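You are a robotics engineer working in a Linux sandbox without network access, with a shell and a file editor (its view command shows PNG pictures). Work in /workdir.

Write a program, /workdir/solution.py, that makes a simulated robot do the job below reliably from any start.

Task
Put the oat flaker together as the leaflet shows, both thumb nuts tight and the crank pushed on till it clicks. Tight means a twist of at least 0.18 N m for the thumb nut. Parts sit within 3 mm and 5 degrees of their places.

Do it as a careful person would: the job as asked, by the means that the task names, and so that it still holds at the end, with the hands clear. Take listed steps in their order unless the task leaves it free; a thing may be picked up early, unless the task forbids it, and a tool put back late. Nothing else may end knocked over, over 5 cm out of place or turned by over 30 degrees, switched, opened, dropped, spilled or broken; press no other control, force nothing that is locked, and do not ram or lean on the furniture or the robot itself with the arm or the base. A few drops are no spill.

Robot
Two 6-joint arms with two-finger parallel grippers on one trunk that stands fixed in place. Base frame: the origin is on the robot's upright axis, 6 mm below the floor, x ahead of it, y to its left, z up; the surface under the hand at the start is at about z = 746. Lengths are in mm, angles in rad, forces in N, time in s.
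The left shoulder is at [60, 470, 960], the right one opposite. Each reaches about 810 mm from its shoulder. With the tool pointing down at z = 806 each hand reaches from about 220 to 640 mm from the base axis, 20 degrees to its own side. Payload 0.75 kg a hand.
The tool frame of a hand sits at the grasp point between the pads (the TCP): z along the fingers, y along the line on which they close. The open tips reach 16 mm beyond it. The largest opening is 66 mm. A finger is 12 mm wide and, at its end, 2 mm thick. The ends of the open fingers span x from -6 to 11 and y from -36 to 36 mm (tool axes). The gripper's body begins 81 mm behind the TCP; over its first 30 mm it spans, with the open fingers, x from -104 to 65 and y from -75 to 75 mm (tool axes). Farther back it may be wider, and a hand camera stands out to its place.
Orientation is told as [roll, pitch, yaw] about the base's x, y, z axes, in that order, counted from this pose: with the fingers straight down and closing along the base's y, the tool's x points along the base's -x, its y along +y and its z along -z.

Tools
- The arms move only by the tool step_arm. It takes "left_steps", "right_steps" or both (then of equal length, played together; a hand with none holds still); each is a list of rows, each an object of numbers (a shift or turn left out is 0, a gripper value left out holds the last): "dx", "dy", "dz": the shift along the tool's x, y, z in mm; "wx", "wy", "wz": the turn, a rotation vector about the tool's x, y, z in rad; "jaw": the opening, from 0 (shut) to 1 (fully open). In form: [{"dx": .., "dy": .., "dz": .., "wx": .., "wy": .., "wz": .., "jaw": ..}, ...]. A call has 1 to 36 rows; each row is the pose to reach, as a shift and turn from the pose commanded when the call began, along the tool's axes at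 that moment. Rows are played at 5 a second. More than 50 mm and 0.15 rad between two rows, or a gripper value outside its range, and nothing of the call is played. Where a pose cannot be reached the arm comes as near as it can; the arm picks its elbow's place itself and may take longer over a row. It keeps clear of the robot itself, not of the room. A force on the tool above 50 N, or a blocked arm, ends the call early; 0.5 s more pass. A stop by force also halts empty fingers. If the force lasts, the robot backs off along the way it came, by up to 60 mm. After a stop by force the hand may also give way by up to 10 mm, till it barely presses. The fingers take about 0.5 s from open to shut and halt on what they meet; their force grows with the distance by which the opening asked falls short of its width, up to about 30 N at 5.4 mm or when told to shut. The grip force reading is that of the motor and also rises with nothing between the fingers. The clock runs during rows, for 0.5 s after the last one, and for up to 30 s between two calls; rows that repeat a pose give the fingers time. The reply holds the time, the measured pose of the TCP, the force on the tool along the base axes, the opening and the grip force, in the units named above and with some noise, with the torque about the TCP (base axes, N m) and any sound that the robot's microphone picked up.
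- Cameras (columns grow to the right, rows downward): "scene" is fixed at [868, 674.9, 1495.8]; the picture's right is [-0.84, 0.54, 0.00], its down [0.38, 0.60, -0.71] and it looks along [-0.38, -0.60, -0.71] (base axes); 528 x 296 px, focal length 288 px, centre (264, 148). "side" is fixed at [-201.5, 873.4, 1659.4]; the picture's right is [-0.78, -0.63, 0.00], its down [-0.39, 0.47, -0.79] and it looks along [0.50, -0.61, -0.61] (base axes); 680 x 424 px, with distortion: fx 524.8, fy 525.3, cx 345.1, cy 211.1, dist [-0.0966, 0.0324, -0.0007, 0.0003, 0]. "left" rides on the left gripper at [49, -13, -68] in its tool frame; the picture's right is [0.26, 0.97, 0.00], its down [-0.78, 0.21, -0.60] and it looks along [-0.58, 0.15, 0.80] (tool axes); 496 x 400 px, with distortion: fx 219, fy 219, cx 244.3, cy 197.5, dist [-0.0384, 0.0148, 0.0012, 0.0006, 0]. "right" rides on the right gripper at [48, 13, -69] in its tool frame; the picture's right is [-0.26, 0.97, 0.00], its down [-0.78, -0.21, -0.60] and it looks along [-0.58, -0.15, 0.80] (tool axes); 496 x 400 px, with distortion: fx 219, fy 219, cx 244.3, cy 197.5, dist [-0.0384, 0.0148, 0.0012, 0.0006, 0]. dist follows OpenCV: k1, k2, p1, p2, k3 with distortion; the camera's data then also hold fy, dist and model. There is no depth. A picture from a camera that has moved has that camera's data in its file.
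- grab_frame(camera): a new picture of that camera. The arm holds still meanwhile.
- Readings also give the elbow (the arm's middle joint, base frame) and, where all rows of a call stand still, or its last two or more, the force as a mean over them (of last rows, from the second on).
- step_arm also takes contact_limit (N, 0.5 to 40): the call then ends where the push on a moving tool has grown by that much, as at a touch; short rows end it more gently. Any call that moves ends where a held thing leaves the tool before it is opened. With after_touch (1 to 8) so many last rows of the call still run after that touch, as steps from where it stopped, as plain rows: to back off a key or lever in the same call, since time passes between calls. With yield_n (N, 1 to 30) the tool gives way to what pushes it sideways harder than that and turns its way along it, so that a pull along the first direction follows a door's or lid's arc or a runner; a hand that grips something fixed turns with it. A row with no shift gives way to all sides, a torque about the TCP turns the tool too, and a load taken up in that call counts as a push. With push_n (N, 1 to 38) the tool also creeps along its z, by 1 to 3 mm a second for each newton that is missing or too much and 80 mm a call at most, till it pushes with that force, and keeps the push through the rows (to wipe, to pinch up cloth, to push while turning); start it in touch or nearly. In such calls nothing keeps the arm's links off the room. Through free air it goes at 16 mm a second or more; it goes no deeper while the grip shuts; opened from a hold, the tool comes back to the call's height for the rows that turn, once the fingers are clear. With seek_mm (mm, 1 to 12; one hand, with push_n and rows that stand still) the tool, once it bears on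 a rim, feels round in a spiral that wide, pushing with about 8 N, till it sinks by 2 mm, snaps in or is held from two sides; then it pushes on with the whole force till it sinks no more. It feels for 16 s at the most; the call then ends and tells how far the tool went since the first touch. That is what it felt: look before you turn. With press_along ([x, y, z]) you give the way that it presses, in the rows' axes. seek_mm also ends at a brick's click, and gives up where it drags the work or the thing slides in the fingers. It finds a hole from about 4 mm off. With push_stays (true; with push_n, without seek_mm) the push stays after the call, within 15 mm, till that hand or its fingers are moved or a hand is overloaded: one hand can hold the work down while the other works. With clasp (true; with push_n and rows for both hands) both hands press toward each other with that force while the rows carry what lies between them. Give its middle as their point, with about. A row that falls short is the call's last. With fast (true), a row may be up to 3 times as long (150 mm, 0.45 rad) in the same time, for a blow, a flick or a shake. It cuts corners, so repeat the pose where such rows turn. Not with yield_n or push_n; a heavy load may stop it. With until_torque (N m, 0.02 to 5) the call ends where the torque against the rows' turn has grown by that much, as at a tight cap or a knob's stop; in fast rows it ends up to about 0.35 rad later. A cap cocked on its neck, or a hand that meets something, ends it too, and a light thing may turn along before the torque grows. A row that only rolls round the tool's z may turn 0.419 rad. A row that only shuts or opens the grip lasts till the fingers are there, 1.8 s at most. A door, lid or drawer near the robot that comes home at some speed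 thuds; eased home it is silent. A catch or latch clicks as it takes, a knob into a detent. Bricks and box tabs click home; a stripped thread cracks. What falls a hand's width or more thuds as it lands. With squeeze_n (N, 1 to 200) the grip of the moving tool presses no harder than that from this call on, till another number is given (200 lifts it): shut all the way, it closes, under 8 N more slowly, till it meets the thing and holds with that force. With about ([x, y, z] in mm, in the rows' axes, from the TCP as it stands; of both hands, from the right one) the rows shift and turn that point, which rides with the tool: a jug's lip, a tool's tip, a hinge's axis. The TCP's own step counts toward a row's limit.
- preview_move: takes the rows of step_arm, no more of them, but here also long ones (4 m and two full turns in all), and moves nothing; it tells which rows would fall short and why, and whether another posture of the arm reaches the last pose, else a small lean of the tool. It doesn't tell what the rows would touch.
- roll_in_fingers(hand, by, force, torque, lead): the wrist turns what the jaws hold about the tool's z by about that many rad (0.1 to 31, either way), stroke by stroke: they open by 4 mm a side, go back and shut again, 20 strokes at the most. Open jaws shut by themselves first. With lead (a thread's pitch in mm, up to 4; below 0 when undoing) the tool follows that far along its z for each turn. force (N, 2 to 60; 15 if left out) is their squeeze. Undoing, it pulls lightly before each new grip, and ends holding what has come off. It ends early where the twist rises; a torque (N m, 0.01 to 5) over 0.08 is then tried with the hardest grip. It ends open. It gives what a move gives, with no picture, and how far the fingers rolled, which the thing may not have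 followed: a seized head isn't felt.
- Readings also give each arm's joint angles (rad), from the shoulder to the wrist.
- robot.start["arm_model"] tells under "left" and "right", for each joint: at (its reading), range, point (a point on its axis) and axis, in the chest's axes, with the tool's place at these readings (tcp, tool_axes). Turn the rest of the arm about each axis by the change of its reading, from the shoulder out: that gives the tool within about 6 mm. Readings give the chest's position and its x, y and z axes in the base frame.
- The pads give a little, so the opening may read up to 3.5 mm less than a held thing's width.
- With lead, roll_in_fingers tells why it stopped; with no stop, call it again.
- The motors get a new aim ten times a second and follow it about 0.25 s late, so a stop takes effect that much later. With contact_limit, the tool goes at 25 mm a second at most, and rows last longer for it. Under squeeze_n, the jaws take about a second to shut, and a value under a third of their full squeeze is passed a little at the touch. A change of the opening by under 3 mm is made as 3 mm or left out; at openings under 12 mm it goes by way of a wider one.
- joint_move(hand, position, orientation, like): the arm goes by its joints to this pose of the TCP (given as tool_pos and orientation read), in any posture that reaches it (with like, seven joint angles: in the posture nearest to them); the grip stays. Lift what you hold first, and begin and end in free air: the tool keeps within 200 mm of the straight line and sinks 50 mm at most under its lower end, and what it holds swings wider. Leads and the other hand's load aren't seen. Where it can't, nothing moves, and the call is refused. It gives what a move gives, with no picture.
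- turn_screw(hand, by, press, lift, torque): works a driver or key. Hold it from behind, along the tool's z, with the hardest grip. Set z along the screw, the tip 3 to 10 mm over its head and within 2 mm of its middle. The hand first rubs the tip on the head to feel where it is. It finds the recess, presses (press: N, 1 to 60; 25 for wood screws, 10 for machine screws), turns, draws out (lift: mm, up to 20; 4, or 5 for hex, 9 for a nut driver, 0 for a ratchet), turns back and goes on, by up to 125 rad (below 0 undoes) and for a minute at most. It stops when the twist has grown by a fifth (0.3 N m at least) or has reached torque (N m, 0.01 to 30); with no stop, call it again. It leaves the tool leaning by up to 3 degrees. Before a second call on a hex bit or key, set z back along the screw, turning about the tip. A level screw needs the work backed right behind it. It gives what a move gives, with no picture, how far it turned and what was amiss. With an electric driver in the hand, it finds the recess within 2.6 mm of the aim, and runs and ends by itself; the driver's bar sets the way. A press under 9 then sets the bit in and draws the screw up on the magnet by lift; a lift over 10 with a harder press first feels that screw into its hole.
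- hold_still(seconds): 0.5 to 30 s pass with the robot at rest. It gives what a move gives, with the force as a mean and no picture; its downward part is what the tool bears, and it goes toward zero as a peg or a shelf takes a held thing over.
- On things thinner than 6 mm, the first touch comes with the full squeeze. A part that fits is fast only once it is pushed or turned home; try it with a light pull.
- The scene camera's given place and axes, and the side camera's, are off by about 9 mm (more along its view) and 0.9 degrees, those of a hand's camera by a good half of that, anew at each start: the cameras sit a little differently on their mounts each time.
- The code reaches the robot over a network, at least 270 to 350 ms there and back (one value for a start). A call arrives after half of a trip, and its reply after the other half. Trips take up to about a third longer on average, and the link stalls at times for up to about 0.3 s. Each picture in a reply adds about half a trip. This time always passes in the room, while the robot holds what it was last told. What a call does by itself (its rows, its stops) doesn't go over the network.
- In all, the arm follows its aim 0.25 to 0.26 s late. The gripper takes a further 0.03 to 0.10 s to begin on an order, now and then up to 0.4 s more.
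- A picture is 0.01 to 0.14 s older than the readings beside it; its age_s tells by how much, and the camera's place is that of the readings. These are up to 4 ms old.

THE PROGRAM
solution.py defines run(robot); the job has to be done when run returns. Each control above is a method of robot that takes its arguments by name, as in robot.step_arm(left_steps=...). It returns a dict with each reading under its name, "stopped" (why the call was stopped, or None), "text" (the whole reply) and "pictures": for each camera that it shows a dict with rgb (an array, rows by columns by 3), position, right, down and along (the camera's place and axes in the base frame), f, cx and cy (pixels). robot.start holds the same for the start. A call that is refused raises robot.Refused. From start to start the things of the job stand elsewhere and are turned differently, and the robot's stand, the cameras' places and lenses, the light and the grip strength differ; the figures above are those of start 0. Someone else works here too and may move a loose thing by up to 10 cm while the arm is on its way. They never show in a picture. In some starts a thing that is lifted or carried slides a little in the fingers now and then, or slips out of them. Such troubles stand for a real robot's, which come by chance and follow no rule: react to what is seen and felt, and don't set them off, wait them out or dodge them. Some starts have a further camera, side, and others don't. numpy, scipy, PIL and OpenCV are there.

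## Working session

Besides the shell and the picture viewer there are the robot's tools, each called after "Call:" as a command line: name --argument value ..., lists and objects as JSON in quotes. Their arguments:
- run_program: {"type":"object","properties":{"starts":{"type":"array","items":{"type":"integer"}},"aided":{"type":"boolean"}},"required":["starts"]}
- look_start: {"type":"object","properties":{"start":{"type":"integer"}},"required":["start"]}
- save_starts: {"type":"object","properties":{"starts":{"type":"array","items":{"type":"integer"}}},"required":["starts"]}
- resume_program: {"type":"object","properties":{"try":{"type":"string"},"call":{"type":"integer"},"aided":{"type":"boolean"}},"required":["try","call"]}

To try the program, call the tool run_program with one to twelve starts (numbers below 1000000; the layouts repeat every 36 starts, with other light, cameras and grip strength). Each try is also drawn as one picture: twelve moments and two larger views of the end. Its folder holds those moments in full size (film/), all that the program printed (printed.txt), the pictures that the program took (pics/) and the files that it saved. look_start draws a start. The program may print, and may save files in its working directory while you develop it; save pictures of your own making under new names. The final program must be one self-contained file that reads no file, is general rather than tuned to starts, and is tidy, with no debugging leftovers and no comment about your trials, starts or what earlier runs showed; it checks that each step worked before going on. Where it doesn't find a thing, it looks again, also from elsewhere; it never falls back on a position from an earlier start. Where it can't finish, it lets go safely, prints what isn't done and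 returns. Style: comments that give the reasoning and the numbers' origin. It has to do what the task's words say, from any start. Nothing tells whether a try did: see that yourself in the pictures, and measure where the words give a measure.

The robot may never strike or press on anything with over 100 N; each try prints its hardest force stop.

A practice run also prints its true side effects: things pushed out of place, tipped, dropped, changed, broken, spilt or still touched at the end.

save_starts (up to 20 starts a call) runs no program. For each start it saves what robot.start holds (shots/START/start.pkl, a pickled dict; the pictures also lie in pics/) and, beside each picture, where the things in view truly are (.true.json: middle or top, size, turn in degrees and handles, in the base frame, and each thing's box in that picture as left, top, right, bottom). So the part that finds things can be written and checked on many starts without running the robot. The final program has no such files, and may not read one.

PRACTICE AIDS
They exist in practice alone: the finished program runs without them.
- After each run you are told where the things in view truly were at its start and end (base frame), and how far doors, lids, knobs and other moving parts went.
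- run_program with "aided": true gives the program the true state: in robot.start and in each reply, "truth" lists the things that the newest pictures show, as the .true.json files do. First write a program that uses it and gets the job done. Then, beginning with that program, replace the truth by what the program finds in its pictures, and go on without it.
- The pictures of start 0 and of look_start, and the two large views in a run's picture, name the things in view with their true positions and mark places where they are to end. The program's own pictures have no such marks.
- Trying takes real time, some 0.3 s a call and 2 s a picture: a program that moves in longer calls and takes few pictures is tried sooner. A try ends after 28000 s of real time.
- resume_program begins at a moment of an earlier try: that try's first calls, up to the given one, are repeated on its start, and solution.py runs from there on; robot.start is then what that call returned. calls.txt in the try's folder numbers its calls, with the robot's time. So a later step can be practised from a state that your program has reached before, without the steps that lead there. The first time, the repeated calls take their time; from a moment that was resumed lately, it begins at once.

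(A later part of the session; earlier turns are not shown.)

```bash
cd /workdir && cat src/e_parts.py
```

```text
# ---------------------------------------------------------------- the kit and the hand

# The kit's sizes were measured in close pictures and are given for its largest make; all parts
# share one factor, which is estimated.  Each part's frame is as in the finished flaker: x away
# from the robot, z up, the origin under its middle.
ROD_Y, ROD_TOP = 56.0, 142.9
SADDLE, BLOCK_HIGH, CLAMP_HIGH, PLATE_HIGH = 85.5, 19.6, 16.0, 14.0
SEAT_X, SEAT_FLOOR, SHAFT = 17.5, 9.0, 4.9
SOCKET = np.array([-52., 84, 0])
BASE_HIGH, TRAY_FLOOR = 17.8, 5.0


def mirrored(half):
    return half + [(-u, v) for u, v in half[::-1]]


def base_shape():
    s = Shape(2).prism(oblong(75, 100), X, Y, -BASE_HIGH, 0).box((-75, 75), (-100, 100), (-BASE_HIGH, 0))
    for y in (ROD_Y, -ROD_Y):
        groove = [np.array([u, v + y, 0]) for u, v in oblong(55.7, 9.77)]
        for a, b in zip(groove, groove[1:] + groove[:1]):
            s.line(a, b, Z, unit(np.cross(Z, b - a)), hole=1)
        s.lathe([(2.8, 0), (2.8, ROD_TOP - 1)], y * Y).ring(y * Y + ROD_TOP * Z, 2.1)
    s.lathe([(10.3, 0), (10.3, 21.7)], SOCKET).ring(SOCKET + 21.7 * Z, 10.3).ring(SOCKET + 21.7 * Z, 7.4, hole=1)
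    return s.ring(0 * Z, 26.4, hole=1)


def side_shape():
    post = [(55.2, 110), (51.6, 115.4), (40.6, 115.4), (37, 110), (37, SADDLE)]
    s = Shape(2).prism(mirrored([(55.2, 0)] + post), X, Z, -9, 9).box((-55.2, 55.2), (-9, 9), (0, SADDLE))
    for sign in (1, -1):
        s.solid([(sign * u, y, v) for u, v in [(55.2, SADDLE)] + post for y in (-9, 9)])
    return s.ring(SADDLE * Z, 3.6, hole=1)


def block_shape():
    h, a, b = BLOCK_HIGH, SEAT_X + 5.4, SEAT_X - 5.4
    half = [(36.6, 0), (36.6, h), (a + 1.3, h), (a, h - 2), (a, SEAT_FLOOR), (b, SEAT_FLOOR), (b, h - 2), (b - 1.3, h)]
    s = Shape(1.2).prism(mirrored(half), X, Z, -9, 9).box((-36.6, 36.6), (-9, 9), (0, SEAT_FLOOR))
    for xs in ((-36.6, -a), (-b, b), (a, 36.6)):
        s.box(xs, (-9, 9), (0, h))
    return s.ring(h * Z, 3.55, hole=1).ring(0 * Z, 3.55, -Z, hole=1)


def slab_shape(a, b, h, holes):
    s = Shape(1.3).prism(oblong(a, b), X, Y, 0, h).box((-a, a), (-b, b), (0, h))
    for y, r, kind in holes:
        s.ring(y * Y + h * Z, r, hole=kind).ring(y * Y, r, -Z, hole=kind)
    return s


def roller_shape(right_end):
    s = Shape().lathe([(17, -43.5), (17, 43.5)], axis=Y).ring(43.5 * Y, 17, Y).ring(-43.5 * Y, 17, -Y)
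    s.lathe([(SHAFT, 43.5), (SHAFT, 67.4)], axis=Y).ring(67.4 * Y, SHAFT, Y)
    return s.lathe([(SHAFT, -right_end), (SHAFT, -43.5)], axis=Y).ring(-right_end * Y, SHAFT, -Y)


def crank_shape():
    """The origin is at the mouth of the hub."""
    s = Shape(1.2).lathe([(10.8, -24), (10.8, 0)], axis=Y).ring(0 * Y, 10.8, Y).ring(-24 * Y, 10.8, -Y)
    s.prism([(-6.8, -79.6), (6.8, -79.6), (6.8, -10), (-6.8, -10)], X, Z, 19.4, 23.8)
    s.box((-6.8, 6.8), (-23.8, -19.4), (-79.6, 0)).ring(0 * Y, 5.3, Y, hole=1)
    return s.lathe([(10.8, -65), (10.8, -25)], -72 * Z, Y).ring(-72 * Z - 65.6 * Y, 9.8, -Y)


def hopper_shape():
    s = Shape(2).lathe([(16, 0), (16, 16), (47.3, 63), (47.3, 86)]).ring(0 * Z, 16, -Z)
    return s.ring(86 * Z, 47.3).ring(86 * Z, 44.6, hole=1)


def lid_shape():
    s = Shape().lathe([(50, 8), (50, 15)]).ring(8 * Z, 50, -Z).ring(15 * Z, 50).lathe([(43, 0), (43, 8)])
    return s.lathe([(8, 15), (8, 26)]).lathe([(12, 26), (12, 37)]).ring(26 * Z, 12, -Z).ring(38 * Z, 11)


def tray_shape(holders):
    s = Shape(4).prism([(165, -130), (165, 130), (155, 140), (-155, 140), (-165, 130), (-165, -130),
                        (-155, -140), (155, -140)], X, Y, 1, 10).box((-165, 165), (-140, 140), (0, TRAY_FLOOR))
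    for sign in (1, -1):
        s.box((159 * sign, 165 * sign), (-140, 140), (0, 11)).box((-165, 165), (134 * sign, 140 * sign), (0, 11))
    for x, y, r, h in holders:
        s.solid(np.array([x, y, 0]) + np.r_[r * circle(Z, 8), r * circle(Z, 8) + h * Z])
    return s


SHAPES = {kind: shape.done(12 if "tray" in kind else 5) for kind, shape in {
    "base": base_shape(), "side": side_shape(), "block": block_shape(), "crank": crank_shape(),
    "clamp": slab_shape(36.5, 9, CLAMP_HIGH, [(0, 3.57, 1)]), "hopper": hopper_shape(), "lid": lid_shape(),
    "plate": slab_shape(26.9, 74.9, PLATE_HIGH, [(0, 16.85, 2), (ROD_Y, 3.8, 1), (-ROD_Y, 3.8, 1)]),
    "long roller": roller_shape(91.4), "short roller": roller_shape(67.4),
    "nut": Shape(1).lathe([(7.8, 0), (7.8, 5)]).lathe([(12.5, 5), (12.5, 18)]).ring(5 * Z, 12.5, -Z)
    .ring(18 * Z, 12.5).ring(18 * Z, 3.05, hole=1),
    "cup": Shape().lathe([(24, 0), (27.9, 52)]).ring(0 * Z, 24, -Z).ring(52 * Z, 27.9).ring(52 * Z, 24.8, hole=2),
    "brush": Shape().lathe([(6.6, 0), (6.6, 22), (7.8, 45), (7, 78), (7, 90), (9.4, 115)]).ring(115 * Z, 9.4),
    "left tray": tray_shape([(-24.5, 23, 11, 27)]),
    "right tray": tray_shape([(95, 72, 21, 20)] + [(x, y, 10, 24) for x in (-115.5, -40.5) for y in (-9, 99)]),
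}.items()}

# kg, from the volumes and materials
MASS = {"side": .12, "block": .03, "clamp": .03, "plate": .07, "nut": .05, "cup": .06, "brush": .015,
        "long roller": .3, "short roller": .3, "crank": .1, "hopper": .15, "lid": .07}


# The turns after which a part is as before: an axis, and into how many equal steps (0: any turn).
SYMMETRY = {"side": (Z, 2), "block": (Z, 2), "clamp": (Z, 2), "plate": (Z, 2), "nut": (Z, 0), "cup": (Z, 0),
            "brush": (Z, 0), "hopper": (Z, 0), "lid": (Z, 0), "long roller": (Y, 0), "short roller": (Y, 0),
            "crank": (Z, 1)}


def turned(T, axis, steps):
    return T @ np.array([pose(R=rot(a * axis)) for a in np.linspace(0, 2 * math.pi, steps or 24, endpoint=False)])


# How a part lies when laid out (the crank flat, nuts also aslant on a tray's rim), and how
# else it may after a fall: turns from upright, in degrees.
LAID_OUT = {"crank": [-90 * Y], "nut": [0 * X, 35 * X]}
FALLEN = {"side": [90 * X, 90 * Y], "block": [90 * X, 180 * X], "clamp": [90 * X], "nut": [90 * X, 180 * X],
          "cup": [86 * X, 180 * X], "brush": [89 * X], "hopper": [57 * X, 90 * X, 180 * X],
          "lid": [149 * X, 180 * X], "crank": [90 * Y]}


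def rests(kind, size, fallen=False):
    """The ways in which a part can lie: its pose over a spot, and the yaws that differ."""
    shape, (axis, steps), found = SHAPES[kind], SYMMETRY[kind], []
    for turn in LAID_OUT.get(kind, [0 * X]) + FALLEN.get(kind, []) * fallen:
        R = rot(turn * DEG)
        foot = np.r_[(R @ shape.middle)[:2], (shape.hull @ R[2]).min()]
        step = min(30 * DEG, 9 / shape.radius)
        period = 2 * math.pi if abs(R[2] @ axis) < .99 else 2 * math.pi / steps if steps else step
        found.append((pose(-foot * size, R), np.arange(0, period, step)))
    return found


def finger_pose(sign, opening):
    return pose(sign * opening / 2 * Y, np.diag([1., sign, 1]))


# A finger in the tool frame, y counted from the inside of its tip.  The fingers part by 5
# degrees from the tips back.  The three edges are those that the hand's camera always sees.
TIP_FAR, TIP_NEAR, TIP_BACK = np.array([-1.6, 0, 16.3]), np.array([8.1, 0, 16.3]), np.array([8.1, 2.1, 16.3])
INNER_END, OUTER_END = np.array([-22.1, 5.6, -40.6]), np.array([14.6, 15.8, -15.6])
FINGER = (Shape().solid([TIP_FAR, TIP_NEAR, TIP_BACK, TIP_FAR + 2.1 * Y, OUTER_END, (-13, 15.8, -15.6), INNER_END,
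                         (19, 5.2, -36), (19, 25, -36), (-22, 27, -40.6)])
          .solid([(x, y, z) for y in (6, 28) for x, z in [(-22, -40), (19, -35), (27, -41), (31, -49), (29, -56),
                                                          (21, -80), (-21, -80), (-25, -54)]]).done())
# the rail, the motor and wrist, the housing on the far side and the camera
PALM = (Shape().box((-22, 22), (-76, 76), (-107, -79)).box((-35, 35), (-34, 34), (-230, -107))
        .box((-120, -35), (-23, 23), (-146, -98)).box((20, 65), (-24, 24), (-95, -71)).done(10))
# The robot's own deck, which overhangs the table when the robot stands close.
DECK = Shape().box((-200, 192), (-610, 610), (785, 835)).done(500)


def open_fingers():
    s = Shape(1).box((0, 1), (0, 1), (-200, -199))
    for sign in (1, -1):
        for a, b in ((TIP_FAR, INNER_END), (TIP_BACK, OUTER_END), (TIP_FAR, TIP_NEAR)):
            s.line(*carry(finger_pose(sign, 66), [a, b]), -Z, Z)
    return s.done()
```

```bash
cd /workdir && cat src/f_belief.py
```

```text
# ---------------------------------------------------------------- what the robot knows

class Body:
    """A thing in the room.  T is its pose in the base frame or, while held, in that hand's tool frame."""

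    def __init__(self, kind, T):
        self.kind, self.T, self.hand, self.fitted = kind, T, None, False
        self.shape = SHAPES[kind]


class Belief:
    """A Kalman filter over the arms' errors, the kit's size and the poses of all things.

    The readings are off by up to 30 mm at the fingers, but nearly all of that is a fixed zero
    error of each joint, plus its give under load and the camera's seat on the hand.  What is
    left ("play") is about 1.5 mrad a joint and changes as the arm travels.
    """

    PLAY = .0015
    # what a match can't tell better, however long its edges: blur and the shape's own error
    FLOOR = np.diag(np.array([.12, .12, .3, .0015, .0015, .001, .002]) ** 2)

    def __init__(self):
        self.slots, self.x, self.P, self.bodies = {}, np.zeros(0), np.zeros((0, 0)), []
        self.q = {hand: np.zeros(6) for hand in HANDS}
        self.jaws = dict.fromkeys(HANDS, 66.0)
        for hand in HANDS:
            self.open(("zero", hand), [.025, .025, .025, .04, .03, .04])
            self.open(("give", hand), [0, .001, .002, .004, .004, 0])
            self.open(("play", hand), [self.PLAY] * 6)
            self.open(("seat", hand), [4, 4, 4, .009, .009, .009])
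        self.open("size", [.03])
        self.x[self.slots["size"]] = .96
        self.first = self.P.copy()

    def open(self, key, spread):
        """Starts an unknown anew, free of all that was known of it."""
        if key not in self.slots:
            n = len(self.x)
            self.slots[key] = slice(n, n + len(spread))
            self.x, self.P = np.pad(self.x, (0, len(spread))), np.pad(self.P, (0, len(spread)))
        s = self.slots[key]
        self.P[s], self.P[:, s] = 0, 0
        self.P[s, s] = np.diag(np.square(spread))

    def add(self, body, spread):
        if body not in self.bodies:
            self.bodies.append(body)
        self.open(body, spread)
        return body

    def loosen(self, key, spread):
        s = self.slots[key]
        self.P[s, s] += np.diag(np.square(spread))

    def jolt(self, bodies, spread):
        """These bodies may have moved as one, by a nudge of the first."""
        A = self.rows(*[(body, lever(body.T[:3, 3] - bodies[0].T[:3, 3]).T) for body in bodies])
        self.P += A.T * np.square(spread) @ A

    def __getitem__(self, key):
        return self.x[self.slots[key]]

    def doubt(self, key):
        return np.sqrt(np.diag(self.P)[self.slots[key]])

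    @property
    def size(self):
        return self["size"][0]

    def held(self, hand):
        return next((body for body in self.bodies if body.hand == hand), None)

    def moved(self, hand, q):
        """Takes new joint readings; the play is forgotten over about half a radian of travel."""
        keep, s = math.exp(-np.linalg.norm(q - self.q[hand]) / .5), self.slots["play", hand]
        self.x[s] *= keep
        self.P[s] *= keep
        self.P[:, s] *= keep
        self.loosen(("play", hand), [self.PLAY * math.sqrt(1 - keep * keep)] * 6)
        self.q[hand] = q

    def torques(self, hand, q):
        return weight_torques(hand, q, MASS[self.held(hand).kind] if self.held(hand) else 0)

    def error(self, hand, q):
        """The true joint angles less the read ones."""
        return self["zero", hand] + self["play", hand] + self["give", hand] * self.torques(hand, q)

    def rows(self, *terms):
        H = np.zeros((len(terms[0][1]), len(self.x)))
        for key, block in terms:
            H[:, self.slots[key]] += block
        return H

    def tool(self, hand):
        return tool_at(hand, self.q[hand] + self.error(hand, self.q[hand]))

    def camera(self, hand):
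        return self.tool(hand) @ nudge(MOUNT[hand], self["seat", hand])

    def where(self, body):
        return self.tool(body.hand) @ body.T if body.hand else body.T

    def tool_rows(self, hand):
        """How the tool's pose changes with the unknowns."""
        q = self.q[hand]
        J = jacobian(hand, q + self.error(hand, q))
        return self.rows((("zero", hand), J), (("play", hand), J), (("give", hand), J * self.torques(hand, q)))

    def riding_rows(self, hand, point, key=None):
        """The same for a point that rides on the tool and has an unknown nudge of its own there."""
        T = self.tool(hand)
        H = lever(point - T[:3, 3]) @ self.tool_rows(hand)
        return H if key is None else H + self.rows((key, both(T[:3, :3])))

    def body_rows(self, body):
        if body.hand:
            return self.riding_rows(body.hand, self.where(body)[:3, 3], body)
        return self.rows((body, np.eye(6)))

    def sight(self, hand, T, rows, sized=True):
        """A pose as that hand's camera has it, and how it and the size change with the unknowns."""
        C = self.camera(hand)
        H = rows - lever(T[:3, 3] - C[:3, 3]) @ self.riding_rows(hand, C[:3, 3], ("seat", hand))
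        return inv(C) @ T, np.r_[both(C[:3, :3].T) @ H, self.rows(("size", np.eye(1) * sized))]

    def learn(self, H, info, pull):
        """Takes in a measurement of H x, given as inverse covariance and gradient at the present mean."""
        PH = self.P @ H.T
        gain = PH @ np.linalg.inv(np.eye(len(H)) + info @ H @ PH)
        self.x += gain @ pull
        self.P -= gain @ info @ PH.T
        self.P = (self.P + self.P.T) / 2
        for body in self.bodies:
            body.T = nudge(body.T, self[body])
            self.x[self.slots[body]] = 0

    def accept(self, match, M, H, size):
        """Takes in a match of something that was expected at M with that size."""
        damp = np.linalg.inv(np.eye(7) + match.info @ self.FLOOR)
        miss = np.r_[gap(match.T, M), match.size - size]
        self.learn(H, damp @ match.info, damp @ (match.info @ miss + match.pull))

    def hand_over(self, body, hand, spread):
        """Lets a body ride on that hand, or with None stand in the room, with some new doubt."""
        T, H = self.where(body), self.body_rows(body)
        if hand:
            tool = self.tool(hand)
            T, H = inv(tool) @ T, both(tool[:3, :3].T) @ (H - self.riding_rows(hand, T[:3, 3]))
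        F = np.eye(len(self.x))
        F[self.slots[body]] = H
        body.T, body.hand, self.P = T, hand, F @ self.P @ F.T
        self.loosen(body, spread)

    def covers(self, hand, but=()):
        """All that may hide something from that hand's camera, in the camera's frame."""
        back = inv(self.camera(hand))
        found = [(b.shape, back @ self.where(b), self.size, 1.0) for b in self.bodies if b not in but]
        found.append((DECK, back, 1, 4))
        for other in HANDS:
            T = back @ self.tool(other)
            found += [(FINGER, T @ finger_pose(sign, self.jaws[other]), 1, .6 if other == hand else 2.5)
                      for sign in (1, -1)]
            if other != hand:
                found.append((PALM, T, 1, 4))
        return found

    def match(self, hand, pic, body, extra=None, tries=4):
        """Looks for a body near where it is expected; `extra` is further doubt about its pose."""
        M, H = self.sight(hand, self.where(body), self.body_rows(body))
        P = H @ self.P @ H.T + self.FLOOR
        if extra is not None:
            R = both(self.camera(hand)[:3, :3].T)
            P[:6, :6] += R @ np.diag(np.square(extra)) @ R.T
        return Match(pic, body.shape, M, self.size, P, self.covers(hand, [body]), tries)

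    def take(self, hand, body, match):
        self.accept(match, *self.sight(hand, self.where(body), self.body_rows(body)), self.size)
```

```bash
cd /workdir && cat src/g_search.py src/h_room.py
```

```text
# ---------------------------------------------------------------- finding things anywhere

# A part's colour, the least share of its outline's inside that shows it, and the share of its
# edges that a picture usually shows (the polished rollers mirror what they lie on).
LOOKS = {"base": ("warm", .6, .7), "side": ("warm", .6, .62), "plate": ("warm", .6, .85), "block": ("pale", .5, .6),
         "clamp": ("dark", .4, .75), "nut": ("warm", .5, .75), "cup": ("blue", .05, .57), "brush": ("warm", .2, .6),
         "lid": ("warm", .6, .6), "hopper": ("grey", .4, .66), "long roller": ("grey", .6, .45),
         "short roller": ("grey", .6, .45), "crank": ("warm", .3, .62), "left tray": ("green", .3, .75),
         "right tray": ("green", .3, .75)}


def colours(pic):
    """How well each pixel fits each colour, from 0 to 1; the table's grey sets the white balance."""
    logs = np.log(cv2.GaussianBlur(pic.rgb.astype(np.float32), (0, 0), 1) + 8)
    red, blue, light = logs[..., 0] - logs[..., 1], logs[..., 2] - logs[..., 1], logs.mean(2)
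    table = (np.abs(red) < .15) & (np.abs(blue) < .25) & (light > np.percentile(light, 55))
    if table.sum() > 500:
        red, blue = red - np.median(red[table]), blue - np.median(blue[table])
        light = light - np.median(light[table])

    def over(value, limit, width=.1):
        return np.clip((value - limit) / width + .5, 0, 1).astype(np.float32)

    found = {"warm": over(red - blue, .36, .15) * over(red, .0), "blue": over(blue - red, .3, .15) * over(blue, .05),
             "green": over(-red - blue, .2, .1) * over(-red, .09) * over(-blue, .0)}
    grey = np.clip(1 - sum(found.values()), 0, 1)
    return dict(found, grey=grey, pale=grey * over(light, -.8, .4), dark=grey * over(-light, .6, .4))


class View:
    """A picture with the place of its camera, in which things can be sought later."""

    def __init__(self, belief, hand, pic):
        self.belief, self.pic, self.colour = belief, pic, colours(pic)
        self.camera = belief.camera(hand)
        self.back, self.leads = inv(self.camera), {}
        self.robot = belief.covers(hand, [body for body in belief.bodies if not body.hand])

    def covers(self, but=()):
        return self.robot + [(b.shape, self.back @ b.T, self.belief.size, 1.0) for b in self.belief.bodies
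                             if not b.hand and b not in but and "tray" not in b.kind]

    def shows(self, points, covers):
        """Which of these points, in the camera's frame, are in the picture with nothing in front."""
        free = self.pic.inside(self.pic.project(points)) & (points[:, 2] > 20)
        for shape, T, size, margin in covers:
            back = inv(T)
            free[free] = ~shape.hides(back[:3, 3] / size, carry(back, points[free]) / size, margin - 1)
        return free

    def lookup(self, layer, points, *first):
        uv = np.rint(self.pic.project(points)).astype(int)
        inside = self.pic.inside(uv, 1) & (points[..., 2] > 20)
        return layer[(*first, uv[..., 1] * inside, uv[..., 0] * inside)] * inside

    def unexplained(self):
        """1 where neither the robot nor a known thing is in the picture."""
        grid = np.mgrid[4:self.pic.h - 4:4, 4:self.pic.w - 4:4]
        free = self.shows(self.pic.rays(np.c_[grid[1].ravel(), grid[0].ravel()]) * 900, self.covers())
        return cv2.resize(free.reshape(grid[0].shape).astype(np.float32), (self.pic.w, self.pic.h))

    def guesses(self, kind, rest, spots, yaws, free):
        """Rough poses with their scores: `rest` turned by one of the yaws and set on one of the spots."""
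        shape, size, (colour, least, _) = SHAPES[kind], self.belief.size, LOOKS[kind]
        paint, found = self.colour[colour] * free, []
        # a first sieve: about the spot there is the colour, table or tray, and edges of all directions
        middles = carry(self.back, spots + carry(rest, shape.middle * size))
        width = 1 + int(2 * shape.radius * self.pic.f[0] / max(self.camera[2, 3] - spots[0, 2], 100))
        edges = np.array([cv2.dilate(layer * free, np.ones((width, width))) for layer in self.pic.nearness(4)[::2]])
        ground = cv2.blur(self.colour["pale"] + self.colour["green"], (width + 20, width + 20))
        likely = cv2.blur(paint, (width, width)) * (edges.min(0) > .15) * (ground > .2)
        spots = spots[self.lookup(likely, middles) > least / 12]
        # which edges show changes little within a tile
        tiles = np.unique(spots[:, :2] // max(100, shape.radius), axis=0, return_inverse=True)[1].ravel()
        for tile, yaw in itertools.product(np.unique(tiles), yaws):
            here = spots[tiles == tile]
            T = self.back @ level(here.mean(0), yaw) @ rest
            shifts = ((here - here.mean(0)) @ self.back[:3, :3].T)[:, None].astype(np.float32)
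            inside = self.lookup(paint, shifts + carry(T, shape.filling[:24] * size).astype(np.float32)).mean(1)
            here, shifts, inside = (a[inside > .6 * least] for a in (here, shifts, inside))
            if len(here):
                eye = inv(T)[:3, 3] / size
                p, run, weight, _ = shape.seen_from(eye)
                total = np.cumsum(weight * np.linalg.norm(np.cross(run, unit(p - eye)), axis=1))
                pick = np.searchsorted(total, (np.arange(48) + .5) / 48 * total[-1])
                pick = pick[~shape.hides(eye, p[pick])]
                q = shifts + carry(T, p[pick] * size).astype(np.float32)
                tangent = self.pic.project(q + (run[pick] @ T[:3, :3].T).astype(np.float32)) - self.pic.project(q)
                bins = np.rint(np.arctan2(tangent[..., 0], -tangent[..., 1]) / math.pi * Picture.BINS).astype(int)
                edges = self.lookup(self.pic.nearness(6 if shape.radius > 100 else 4), q, bins % Picture.BINS)
                # a long thing's ends count as much as its flanks, which any straight edge would match
                t = unit(tangent[len(here) // 2])
                edges = edges @ (t @ np.linalg.inv(t.T @ t + np.eye(2)) * t).sum(1) / 2
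                score = edges + .4 * np.minimum(inside / min(1, 1.7 * least), 1)
                found += [(score[i], level(here[i], yaw) @ rest) for i in np.argsort(-score)[:4] if score[i] > .4]
        return found

    def match(self, shape, T, P, but=(), tries=2):
        """Matches a shape that is near T, P being the covariance of that pose."""
        R, prior = both(self.back[:3, :3]), np.eye(7) * self.belief.doubt("size")[0] ** 2
        prior[:6, :6] = R @ P @ R.T
        return Match(self.pic, shape, self.back @ T, self.belief.size, prior, self.covers(but), tries)

    def paint(self, kind, match, but=()):
        """The share of a match's inside that has the part's colour, of what nothing hides."""
        points = carry(match.T, SHAPES[kind].filling * match.size)
        points = points[self.shows(points, self.covers(but))]
        return self.lookup(self.colour[LOOKS[kind][0]], points).mean() if len(points) else 0.0

    def streaks(self, T, y):
        """How clearly something runs along a roller's axis at y: only the long shaft reaches beyond 70 mm."""
        middle = carry(self.back @ T, np.array([[0, y - 4, 0], [0, y, 0], [0, y + 4, 0]]) * self.belief.size)
        if not self.shows(middle, self.covers()).all():
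            return []
        uv = self.pic.project(middle)
        normal = np.tile(unit(uv[2] - uv[0])[::-1] * [1, -1], (3, 1))
        return self.pic.peaks(uv, normal, np.zeros(3), SHAFT * self.pic.f[0] / middle[1, 2])[1][:, :2].mean(1)


def distinct(shape, scored, most):
    """The best poses that differ in more than a symmetry of the shape."""
    kept, clouds = [], []
    for _, T in sorted(scored, key=lambda s: -s[0]):
        cloud = carry(T, shape.filling)
        if all(np.linalg.norm(cloud[:30, None] - other, axis=2).min(1).mean() > 2.5 + shape.radius / 12
               for other in clouds):
            kept.append(T)
            clouds.append(cloud)
            if len(kept) == most:
                break
    return kept


class Sighting:
    """A thing's pose as several views have it together, and how well they bear it out.

    A look-alike in one picture, such as a nut for the brush seen from above, fails in the others.
    """

    CAMERA = np.diag(np.array([1.2, 1.2, 1.2, .004, .004, .004]) ** 2)  # what the arm's play leaves open

    def __init__(self, kind, T, spread, views, but=()):
        self.kind, shape, P, tally = kind, SHAPES[kind], np.diag(np.square(spread)), [np.zeros(3)]
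        for view in views:
            match = view.match(shape, T, P + self.CAMERA, but)
            if match.seen > .2:
                # a view counts by how much of the thing it shows
                tally.append(min(match.seen, 1) ** 2 * np.array([1, match.all_round, view.paint(kind, match, but)]))
                if match.share > .6 * LOOKS[kind][2]:
                    R = both(view.camera[:3, :3])
                    info = R @ match.info[:6, :6] @ R.T
                    info = np.linalg.solve(np.eye(6) + info @ self.CAMERA, info)
                    P = np.linalg.solve(np.eye(6) + P @ info, P)
                    T = nudge(T, P @ info @ gap(view.camera @ match.T, T))
        self.T, self.weight = T, np.sum(tally, 0)[0]
        self.share, self.paint = np.sum(tally, 0)[1:] / max(self.weight, 1e-6)
        # little seen is little proof
        self.merit = (self.share / LOOKS[kind][2] - .17 / max(self.weight, .1)) * (self.paint > LOOKS[kind][1])
        if "roller" in kind:
            ends = [np.mean([b for view in views for b in view.streaks(T, y)] or [np.nan]) for y in (-81, 81)]
            if ends[1] > .5 or (ends[0] < .5 if kind == "long roller" else ends[0] > .5):
                self.merit = 0


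def spots_about(centre, half, step):
    grid = np.mgrid[-half[0]:half[0] + 1:step, -half[1]:half[1] + 1:step].reshape(2, -1).T
    return carry(centre, np.c_[grid, np.zeros(len(grid))])


# ---------------------------------------------------------------- keeping clear

# Seen from the flaker's base, which stands square to the table: the table top, the wall some
# 590 mm to the right, and the leaflet, whose foot is 150 to 200 mm behind and which leans back.
FURNITURE = (Shape().box((-900, 900), (-900, 1200), (-200, -BASE_HIGH))
             .box((-900, 900), (-900, -555), (-200, 900))
             .solid([(x, y, z) for y in (-230, 310) for x, z in ((140, -18), (250, 270), (500, 270), (500, -18))])
             .done(500))
PARKED = {hand: pose((340, 376 * SIDE[hand], 1070), FINGERS_DOWN) for hand in HANDS}
LIMB = 38.0  # the radius of forearm and elbow


def apart(a, poses, size, b, T, other_size, cap):
    """How far shape a, in each of the poses, stays from shape b at T; at most `cap`."""
    result = np.full(len(poses), float(cap))
    near = (np.linalg.norm(carry(poses, a.middle[None] * size)[:, 0] - carry(T, b.middle * other_size), axis=1)
            < a.radius * size + b.radius * other_size + cap)
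    if near.any():
        within = inv(T) @ poses[near]
        result[near] = b.nearest(carry(within, a.bones * size) / other_size, cap)
        if b not in (FURNITURE, DECK):
            result[near] = np.minimum(result[near], a.nearest(carry(inv(within), b.bones * other_size) / size, cap))
    return result


def forearm(hand, tools):
    """Points from the wrist to the elbow, for each tool pose."""
    q = joints_for(hand, tools)
    out = UPPER_ARM[0] * np.cos(q[:, 1]) + UPPER_ARM[2] * np.sin(q[:, 1])
    up = UPPER_ARM[2] * np.cos(q[:, 1]) - UPPER_ARM[0] * np.sin(q[:, 1])
    elbow = SHOULDER[hand] + np.c_[out * np.cos(q[:, 0]), out * np.sin(q[:, 0]), up]
    wrist = tools[:, :3, 3] - HAND * tools[:, :3, 2]
    return wrist[:, None] + np.linspace(0, 1, 9)[:, None] * (elbow - wrist)[:, None]


def strain(hand, tools):
    """How awkward each tool pose is for that arm: 0 is easy, and infinity out of the question."""
    q = joints_for(hand, tools)
    room = np.minimum(q - LOWEST, HIGHEST - q)
    # At 0.2 rad the elbow is straight and at 0 the wrist is; near there small moves take large turns.
    # An upper arm that leans back puts the elbow out toward the wall.
    least = np.stack([q[..., 2] - .46, q[..., 4] - .17, room[..., 3:].min(-1) - .1, q[..., 1] + .4], -1)
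    cost = (np.clip(1 - least / [.45, .35, .3, .3], 0, None) ** 2 * [2, 1.5, 1, 1]).sum(-1) + .1 * q[..., 3] ** 2
    return np.where((least > 0).all(-1), cost, np.inf)


class Room:
    """Tells how much room a hand and its load have."""

    def __init__(self, belief):
        self.belief = belief
        self.frame = None  # where the base stood at first
        self.unseen = True  # until the trays are surveyed, all below the rods' tips counts as taken

    @property
    def table(self):
        return self.frame[2, 3] - BASE_HIGH * self.belief.size

    @staticmethod
    def hand_shapes(opening):
        """Each with its pose in the tool frame and a margin: the palm's shape is known less well."""
        return [(FINGER, finger_pose(sign, opening), 0) for sign in (1, -1)] + [(PALM, np.eye(4), 4)]

    def things(self, but=()):
        """Each thing that stands in the room, as shape, pose and size."""
        found = [(b.shape, b.T, self.belief.size) for b in self.belief.bodies if b not in but and not b.hand]
        if self.frame is not None:
            found.append((FURNITURE, shifted(self.frame, BASE_HIGH * (1 - self.belief.size) * Z), 1))
        return found + [(DECK, np.eye(4), 1)]

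    def beside(self, tools, opening, things, cap):
        """The least gap between the gripper and these things, for each tool pose."""
        return np.min([np.full(len(tools), float(cap))] + [
            apart(shape, tools @ T, 1, *thing, cap + margin) - margin
            for shape, T, margin in self.hand_shapes(opening) for thing in things], 0)

    def clearance(self, hand, tools, opening, load=None, but=(), cap=20, alone=False):
        """The least gap about the whole arm and its load, for each tool pose; alone: with the other arm parked."""
        belief, tools, things = self.belief, np.reshape(tools, (-1, 4, 4)), self.things(but)
        there = PARKED[OTHER[hand]] if alone else belief.tool(OTHER[hand])
        # the other hand's place is less sure than that of the things, and it sways
        neighbours = [(shape, there @ T, 1) for shape, T, _ in self.hand_shapes(belief.jaws[OTHER[hand]])]
        gaps = [self.beside(tools, opening, things, cap), self.beside(tools, opening, neighbours, cap + 12) - 12]
        if load:
            gaps += [apart(load.shape, tools @ load.T, belief.size, *thing, cap) for thing in things + neighbours]
        own, others = forearm(hand, tools), forearm(OTHER[hand], there[None])[0]
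        palms = carry(tools, PALM.bones[::5])
        for a, b, thick in ((own, others, 2 * LIMB), (palms, others, LIMB), (own, carry(there, PALM.bones[::5]), LIMB)):
            gaps.append(np.linalg.norm(a[:, :, None] - b, axis=-1).min((1, 2)) - thick - 20)
        gaps += [shape.nearest(carry(inv(T), own) / size, LIMB + cap) - LIMB for shape, T, size in things]
        if self.unseen and self.frame is not None:
            lowest = np.minimum(palms[..., 2].min(1), carry(tools, [(0, 36, 16), (0, -36, 16)])[..., 2].min(1))
            gaps.append(lowest - self.frame[2, 3] - ROD_TOP - 10)
        return np.nan_to_num(np.min(gaps, 0), nan=-99)

    def free(self, shape, T, but=(), cap=20):
        """The gap about a part at T, lifted a little off what it stands on."""
        return min(apart(shape, shifted(T, 3 * Z)[None], self.belief.size, *thing, cap)[0]
                   for thing in self.things(but) if thing[0] is not FURNITURE)
```

```bash
cd /workdir && cat src/i_arm.py src/l_steps.py src/z_run.py
```

```text
# ---------------------------------------------------------------- moving and looking

class Arm:
    """One arm with its camera.  It is told true poses and works out what to command.

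    Rows count from the commanded pose, so that is tracked in `aim`, as joint angles.  A joint
    rests off its aim by its sag under weight, and trails it by its friction, which grows with
    the load; both are made up for, and what is left is learnt for each way of turning.
    """

    SAG = np.array([0, 2.85, 3.3, 8, 5, 0]) / 1000  # rad for each N m
    DRAG = np.array([4.2, 3, 1.5, 3.5, 2, 8]) / 1000
    DRAG_PER_TORQUE = np.array([0, 1.5, 2.2, 5, 5, 0]) / 1000
    TRUST = np.array([.5, .6, .5, .2, .2, .15])  # the wrist's joints stop at random within 4 mrad

    def __init__(self, robot, belief, room, hand):
        self.robot, self.belief, self.room, self.hand = robot, belief, room, hand
        self.aim, self.sure, self.learnt = None, False, np.zeros((2, 6))
        self.opening = 66.0  # as asked for; the belief has it as read

    @property
    def tool(self):
        return self.belief.tool(self.hand)

    @property
    def load(self):
        return self.belief.held(self.hand)

    @property
    def width(self):
        return self.belief.jaws[self.hand]

    @property
    def joints(self):
        q = self.belief.q[self.hand]
        return q + self.belief.error(self.hand, q)

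    def note(self, reply):
        for hand, sign in zip(HANDS, (-1, 1)):
            angles = np.array(reply[hand + "_joint angles"])
            self.belief.moved(hand, np.delete(angles, 2) * [sign, 1, 1, sign, 1, sign])
            self.belief.jaws[hand] = reply[hand + "_gripper_width"]
        return reply

    def jump(self, q):
        """Goes to these joint readings with a joint move, after which the commanded pose is known exactly."""
        T, sign = tool_at(self.hand, q), -1 if self.hand == "left" else 1
        reply = self.robot.joint_move(
            hand=self.hand, position=T[:3, 3].tolist(), like=np.insert(q * [sign, 1, 1, sign, 1, sign], 2, 0).tolist(),
            orientation=Rotation.from_matrix(T[:3, :3] @ FINGERS_DOWN).as_euler("xyz").tolist())
        self.aim, self.sure = q.copy(), True
        self.note(reply)

    def aims_for(self, path):
        """The aims that take the joints along a path of true angles, and the way each turns last."""
        hand, before, aims = self.hand, self.belief.q[self.hand], []
        for i, true in enumerate(path):
            q = true - self.belief.error(hand, true)
            torque = self.belief.torques(hand, true)
            drag = self.DRAG + self.DRAG_PER_TORQUE * np.abs(torque)
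            low, high = -self.SAG * torque - drag + self.learnt[0], -self.SAG * torque + drag + self.learnt[1]
            if i == 0:
                way = np.clip(2 * (self.aim - before - low) / np.maximum(high - low, .002) - 1, -1, 1)
            way = np.clip(way + (q - before) / .0015, -1, 1)
            aims.append(q + low + (high - low) * (way + 1) / 2)
            before = q
        return aims, way

    def send(self, aims, **options):
        """Plays aims as rows; steps that are too long for a row are split."""
        poses, before = [], self.aim
        for aim in aims:
            step = gap(tool_at(self.hand, aim), tool_at(self.hand, before))
            parts = max(1, math.ceil(np.linalg.norm(step[:3]) / 47), math.ceil(np.linalg.norm(step[3:]) / .14))
            poses += [before + (aim - before) * (i + 1) / parts for i in range(parts)]
            before = aim
        for first in range(0, len(poses), 36):
            back = inv(tool_at(self.hand, self.aim))
            steps = [gap(back @ tool_at(self.hand, q), np.eye(4)) for q in poses[first:first + 36]]
            rows = [dict(zip(("dx", "dy", "dz", "wx", "wy", "wz"), s.tolist()), jaw=self.opening / 66) for s in steps]
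            reply = self.note(self.robot.step_arm(**{self.hand + "_steps": rows}, **options))
            self.aim = poses[first:first + 36][-1]
            if reply["stopped"] or "out of reach" in reply["text"]:
                self.aim, self.sure = self.belief.q[self.hand].copy(), False
                raise Trouble(f"the {self.hand} arm stopped: {reply['stopped'] or 'out of reach'}")
        return reply

    def follow(self, path, speed, free=True, rest=0):
        """Goes along true joint angles at about `speed` mm a row, easing in and out."""
        path = np.array([self.joints] + list(path))
        tools = [tool_at(self.hand, q) for q in path]
        steps = np.array([gap(b, a) for a, b in zip(tools, tools[1:])])
        rows = np.maximum.reduce([np.linalg.norm(steps[:, :3], axis=1) / speed,
                                  np.linalg.norm(steps[:, 3:], axis=1) / min(.13, speed / 150),
                                  np.abs(np.diff(path, axis=0)).max(1) / .2]) + 1e-6
        along = np.r_[0, np.cumsum(rows)]
        count = math.ceil(along[-1] + min(2, along[-1]))
        pace = np.minimum(np.minimum(np.arange(count) + 1, count - np.arange(count)) / 3, 1)
        marks = np.cumsum(pace) / pace.sum() * along[-1]
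        aims, way = self.aims_for(np.stack([np.interp(marks, along, column) for column in path.T], 1))
        self.send(aims + aims[-1:] * rest)
        if free and self.sure:
            miss = np.clip(path[-1] - self.joints, -.008, .008) * self.TRUST
            self.learnt = np.clip(self.learnt + miss * np.array([way < -.9, way > .9]), -.02, .02)

    def line(self, A, B):
        """Joint angles along a straight way, or None where the arm can't follow it."""
        d = gap(B, A)
        count = 2 + int(np.linalg.norm(d[:3]) / 12 + np.linalg.norm(d[3:]) / .08)
        path = joints_for(self.hand, [nudge(A, d * t) for t in np.linspace(0, 1, count)])
        fine = (path > LOWEST + [0, 0, .33, .03, 0, .03]).all() and (path < HIGHEST - .03).all()
        return path if fine and np.abs(np.diff(path, axis=0)).max() < .5 else None

    def slide(self, T, speed=12, free=True, rest=0):
        """Goes straight to a true pose."""
        path = self.line(self.tool, T)
        if path is None:
            raise NoWay(f"the {self.hand} arm can't go straight there")
        self.follow(path[1:], speed, free, rest)

    def raised(self, T, height):
        """T higher up, drawn in toward the shoulder if the arm would be too near its full length."""
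        T = shifted(T, height * Z)
        wrist = T[:3, 3] - HAND * T[:3, 2] - SHOULDER[self.hand]
        level_reach = math.sqrt(max(598 ** 2 - wrist[2] ** 2, 1))
        return shifted(T, -unit(wrist * [1, 1, 0]) * max(0, np.hypot(*wrist[:2]) - level_reach))

    def gaps(self, path, cap=20):
        opening = max(self.width, self.opening)
        return self.room.clearance(self.hand, [tool_at(self.hand, q) for q in path], opening, self.load, cap=cap)

    def route(self, T):
        """The lowest way up, across and down to T that keeps 20 mm clear, or else the clearest."""
        start, best = self.tool, (-np.inf, None)
        ends = np.minimum(self.gaps([self.joints, joints_for(self.hand, T)]), 20)
        higher = max(start[2, 3], T[2, 3])
        # things may have been moved since they were seen, so an empty hand crosses above them all
        far = self.room.frame is not None and not self.load and np.linalg.norm(gap(T, start)[:2]) > 80
        least = self.room.table + 170 if far else -np.inf
        for lift, top in [(0, least), (30, least)] + [(30, max(higher + h, least)) for h in (0, 40, 90, 150, 220)]:
            up, down = (self.line(E, self.raised(E, max(lift, top - E[2, 3]))) for E in (start, T))
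            if up is None or down is None:
                continue
            count = 2 + int(np.abs((up[-1] - down[-1]) * [650, 600, 500, 200, 220, 120]).sum() / 25)
            path = np.r_[up[1:], np.linspace(up[-1], down[-1], count)[1:-1], down[::-1]]
            # near its ends the way need be no clearer than the ends are
            places = np.array([tool_at(self.hand, q)[:3, 3] for q in path])
            wanted = np.minimum.reduce([np.full(len(path), 20.0)] + [
                end - 1 + .15 * np.linalg.norm(places - E[:3, 3], axis=1) for end, E in zip(ends, (start, T))])
            spare = (self.gaps(path) - wanted).min()
            if spare >= 0:
                return path
            if spare > best[0]:
                best = spare, path
        if best[0] < -10:
            raise NoWay(f"the {self.hand} arm finds no clear way")
        return best[1]

    def travel(self, T):
        path = self.route(T)
        self.follow(path, 28 if self.load else 42, rest=1)
        if not self.sure and self.gaps([self.joints], 30)[0] >= 30:
            self.jump(self.aim)

    def grip(self, opening, **options):
        """Sets the opening and waits for the fingers."""
        self.opening = float(np.clip(opening, 0, 66))
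        self.send([self.aim] * 3, **options)

    def look(self):
        pic = Picture(self.robot.grab_frame(camera=self.hand)["pictures"][self.hand])
        # the picture's own pose is the finest reading of the joints
        q = joints_for(self.hand, pic.told @ inv(MOUNT[self.hand]))
        if np.abs(q - self.belief.q[self.hand]).max() < .02:
            self.belief.moved(self.hand, q)
        return pic

    def facing(self, point, R, distance, above=25 * DEG):
        """The tool pose with axes R whose camera has the point `above` its axis, clear of the fingers."""
        ray = MOUNT[self.hand][:3, :3] @ [0, -math.sin(above), math.cos(above)]
        return pose(point - R @ (MOUNT[self.hand][:3, 3] + distance * ray), R)

    def heading(self, point):
        return math.atan2(*(point - SHOULDER[self.hand])[1::-1])

    def view(self, point, distance, turn=0.0, tilt=None, roll=0.0):
        """Goes where the camera sees the point, as nearly as may be from the side and distance asked."""
        options, self.opening = [], self.opening if self.load else 66.0
        for swing, lean, far in itertools.product((0, -.3, .3, -.6, .6, -1, 1), np.arange(-20, 71, 15) * DEG,
                                                  (1, 1.15, 1.35, 1.6, 2, 2.5)):
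            T = self.facing(point, leaning(self.heading(point) + turn + swing, lean, roll), distance * far)
            options.append((abs(swing) + 1.5 * abs(lean - (tilt or 0)) + 3 * (far - 1), T))
        costs = np.array([c for c, _ in options]) + .5 * strain(self.hand, [T for _, T in options])
        for i in np.argsort(costs)[:80]:
            if np.isfinite(costs[i]) and self.gaps([joints_for(self.hand, options[i][1])], 25)[0] >= 25:
                with contextlib.suppress(NoWay):
                    return self.travel(options[i][1])
        raise NoWay(f"the {self.hand} camera finds no place to look from")

    def park(self):
        if np.linalg.norm(gap(self.tool, PARKED[self.hand])[:3]) > 50:
            self.travel(PARKED[self.hand])


# ---------------------------------------------------------------- the leaflet

GROOVE, RECESS = 6.0, 3.0
BLOCK_Z = SADDLE - GROOVE
AXLE_Z, CLAMP_Z = BLOCK_Z + SEAT_FLOOR + SHAFT, BLOCK_Z + BLOCK_HIGH
PLATE_Z = CLAMP_Z + CLAMP_HIGH
NUT_Z = PLATE_Z + PLATE_HIGH
HOPPER_Z = NUT_Z - 16


class Step:
    """A part's seat on the base.  It comes in against `way`, and meets its guide `mouth` before the seat.

    `drop` is how far before the seat it may be let go, where the fingers have no room to go on.
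    """

    def __init__(self, kind, seat, mouth, drop=0.0, way=Z):
        self.kind, self.seat, self.mouth, self.drop, self.way = kind, np.array(seat, float), mouth, drop, way
        self.name = kind if KIT[kind][1] == 1 else ("left " if seat[1] > 0 else "right ") + kind
        self.body, self.done = None, False


def leaflet():
    def pair(kind, z, drop=0.0):
        return [Step(kind, (0, y, z), ROD_TOP - z, drop) for y in (ROD_Y, -ROD_Y)]

    # The two rollers are one step; with the rear one in first, the hand can lean away from it.
    return ([Step("cup", (0, 0, -RECESS), RECESS)] + pair("side", -GROOVE) + pair("block", BLOCK_Z)
            + [Step("short roller", (SEAT_X, 0, AXLE_Z), 10, 2), Step("long roller", (-SEAT_X, 0, AXLE_Z), 10, 2)]
            + pair("clamp", CLAMP_Z, 3) + [Step("plate", (0, 0, PLATE_Z), ROD_TOP - PLATE_Z)] + pair("nut", NUT_Z)
            + [Step("hopper", (0, 0, HOPPER_Z), 16), Step("lid", (0, 0, HOPPER_Z + 78), 8),
               Step("crank", (-SEAT_X, -73, AXLE_Z), 18.4, way=-Y), Step("brush", SOCKET, 21.7)])


class Job:
    def __init__(self, robot):
        self.belief = Belief()
        self.room = Room(self.belief)
        self.arms = {hand: Arm(robot, self.belief, self.room, hand) for hand in HANDS}
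        self.scout = Scout(self.belief, self.room, self.arms)
        self.arms["left"].note(robot.start)

    def prepare(self):
        for arm in self.arms.values():
            arm.jump(joints_for(arm.hand, arm.rest_pose()))
        self.scout.find_base()
        for hand in ("right", "left"):
            self.scout.calibrate(self.arms[hand])
            self.scout.survey(self.arms[hand])
            self.arms[hand].park()
        self.room.unseen = False


def run(robot):
    Job(robot).prepare()
```

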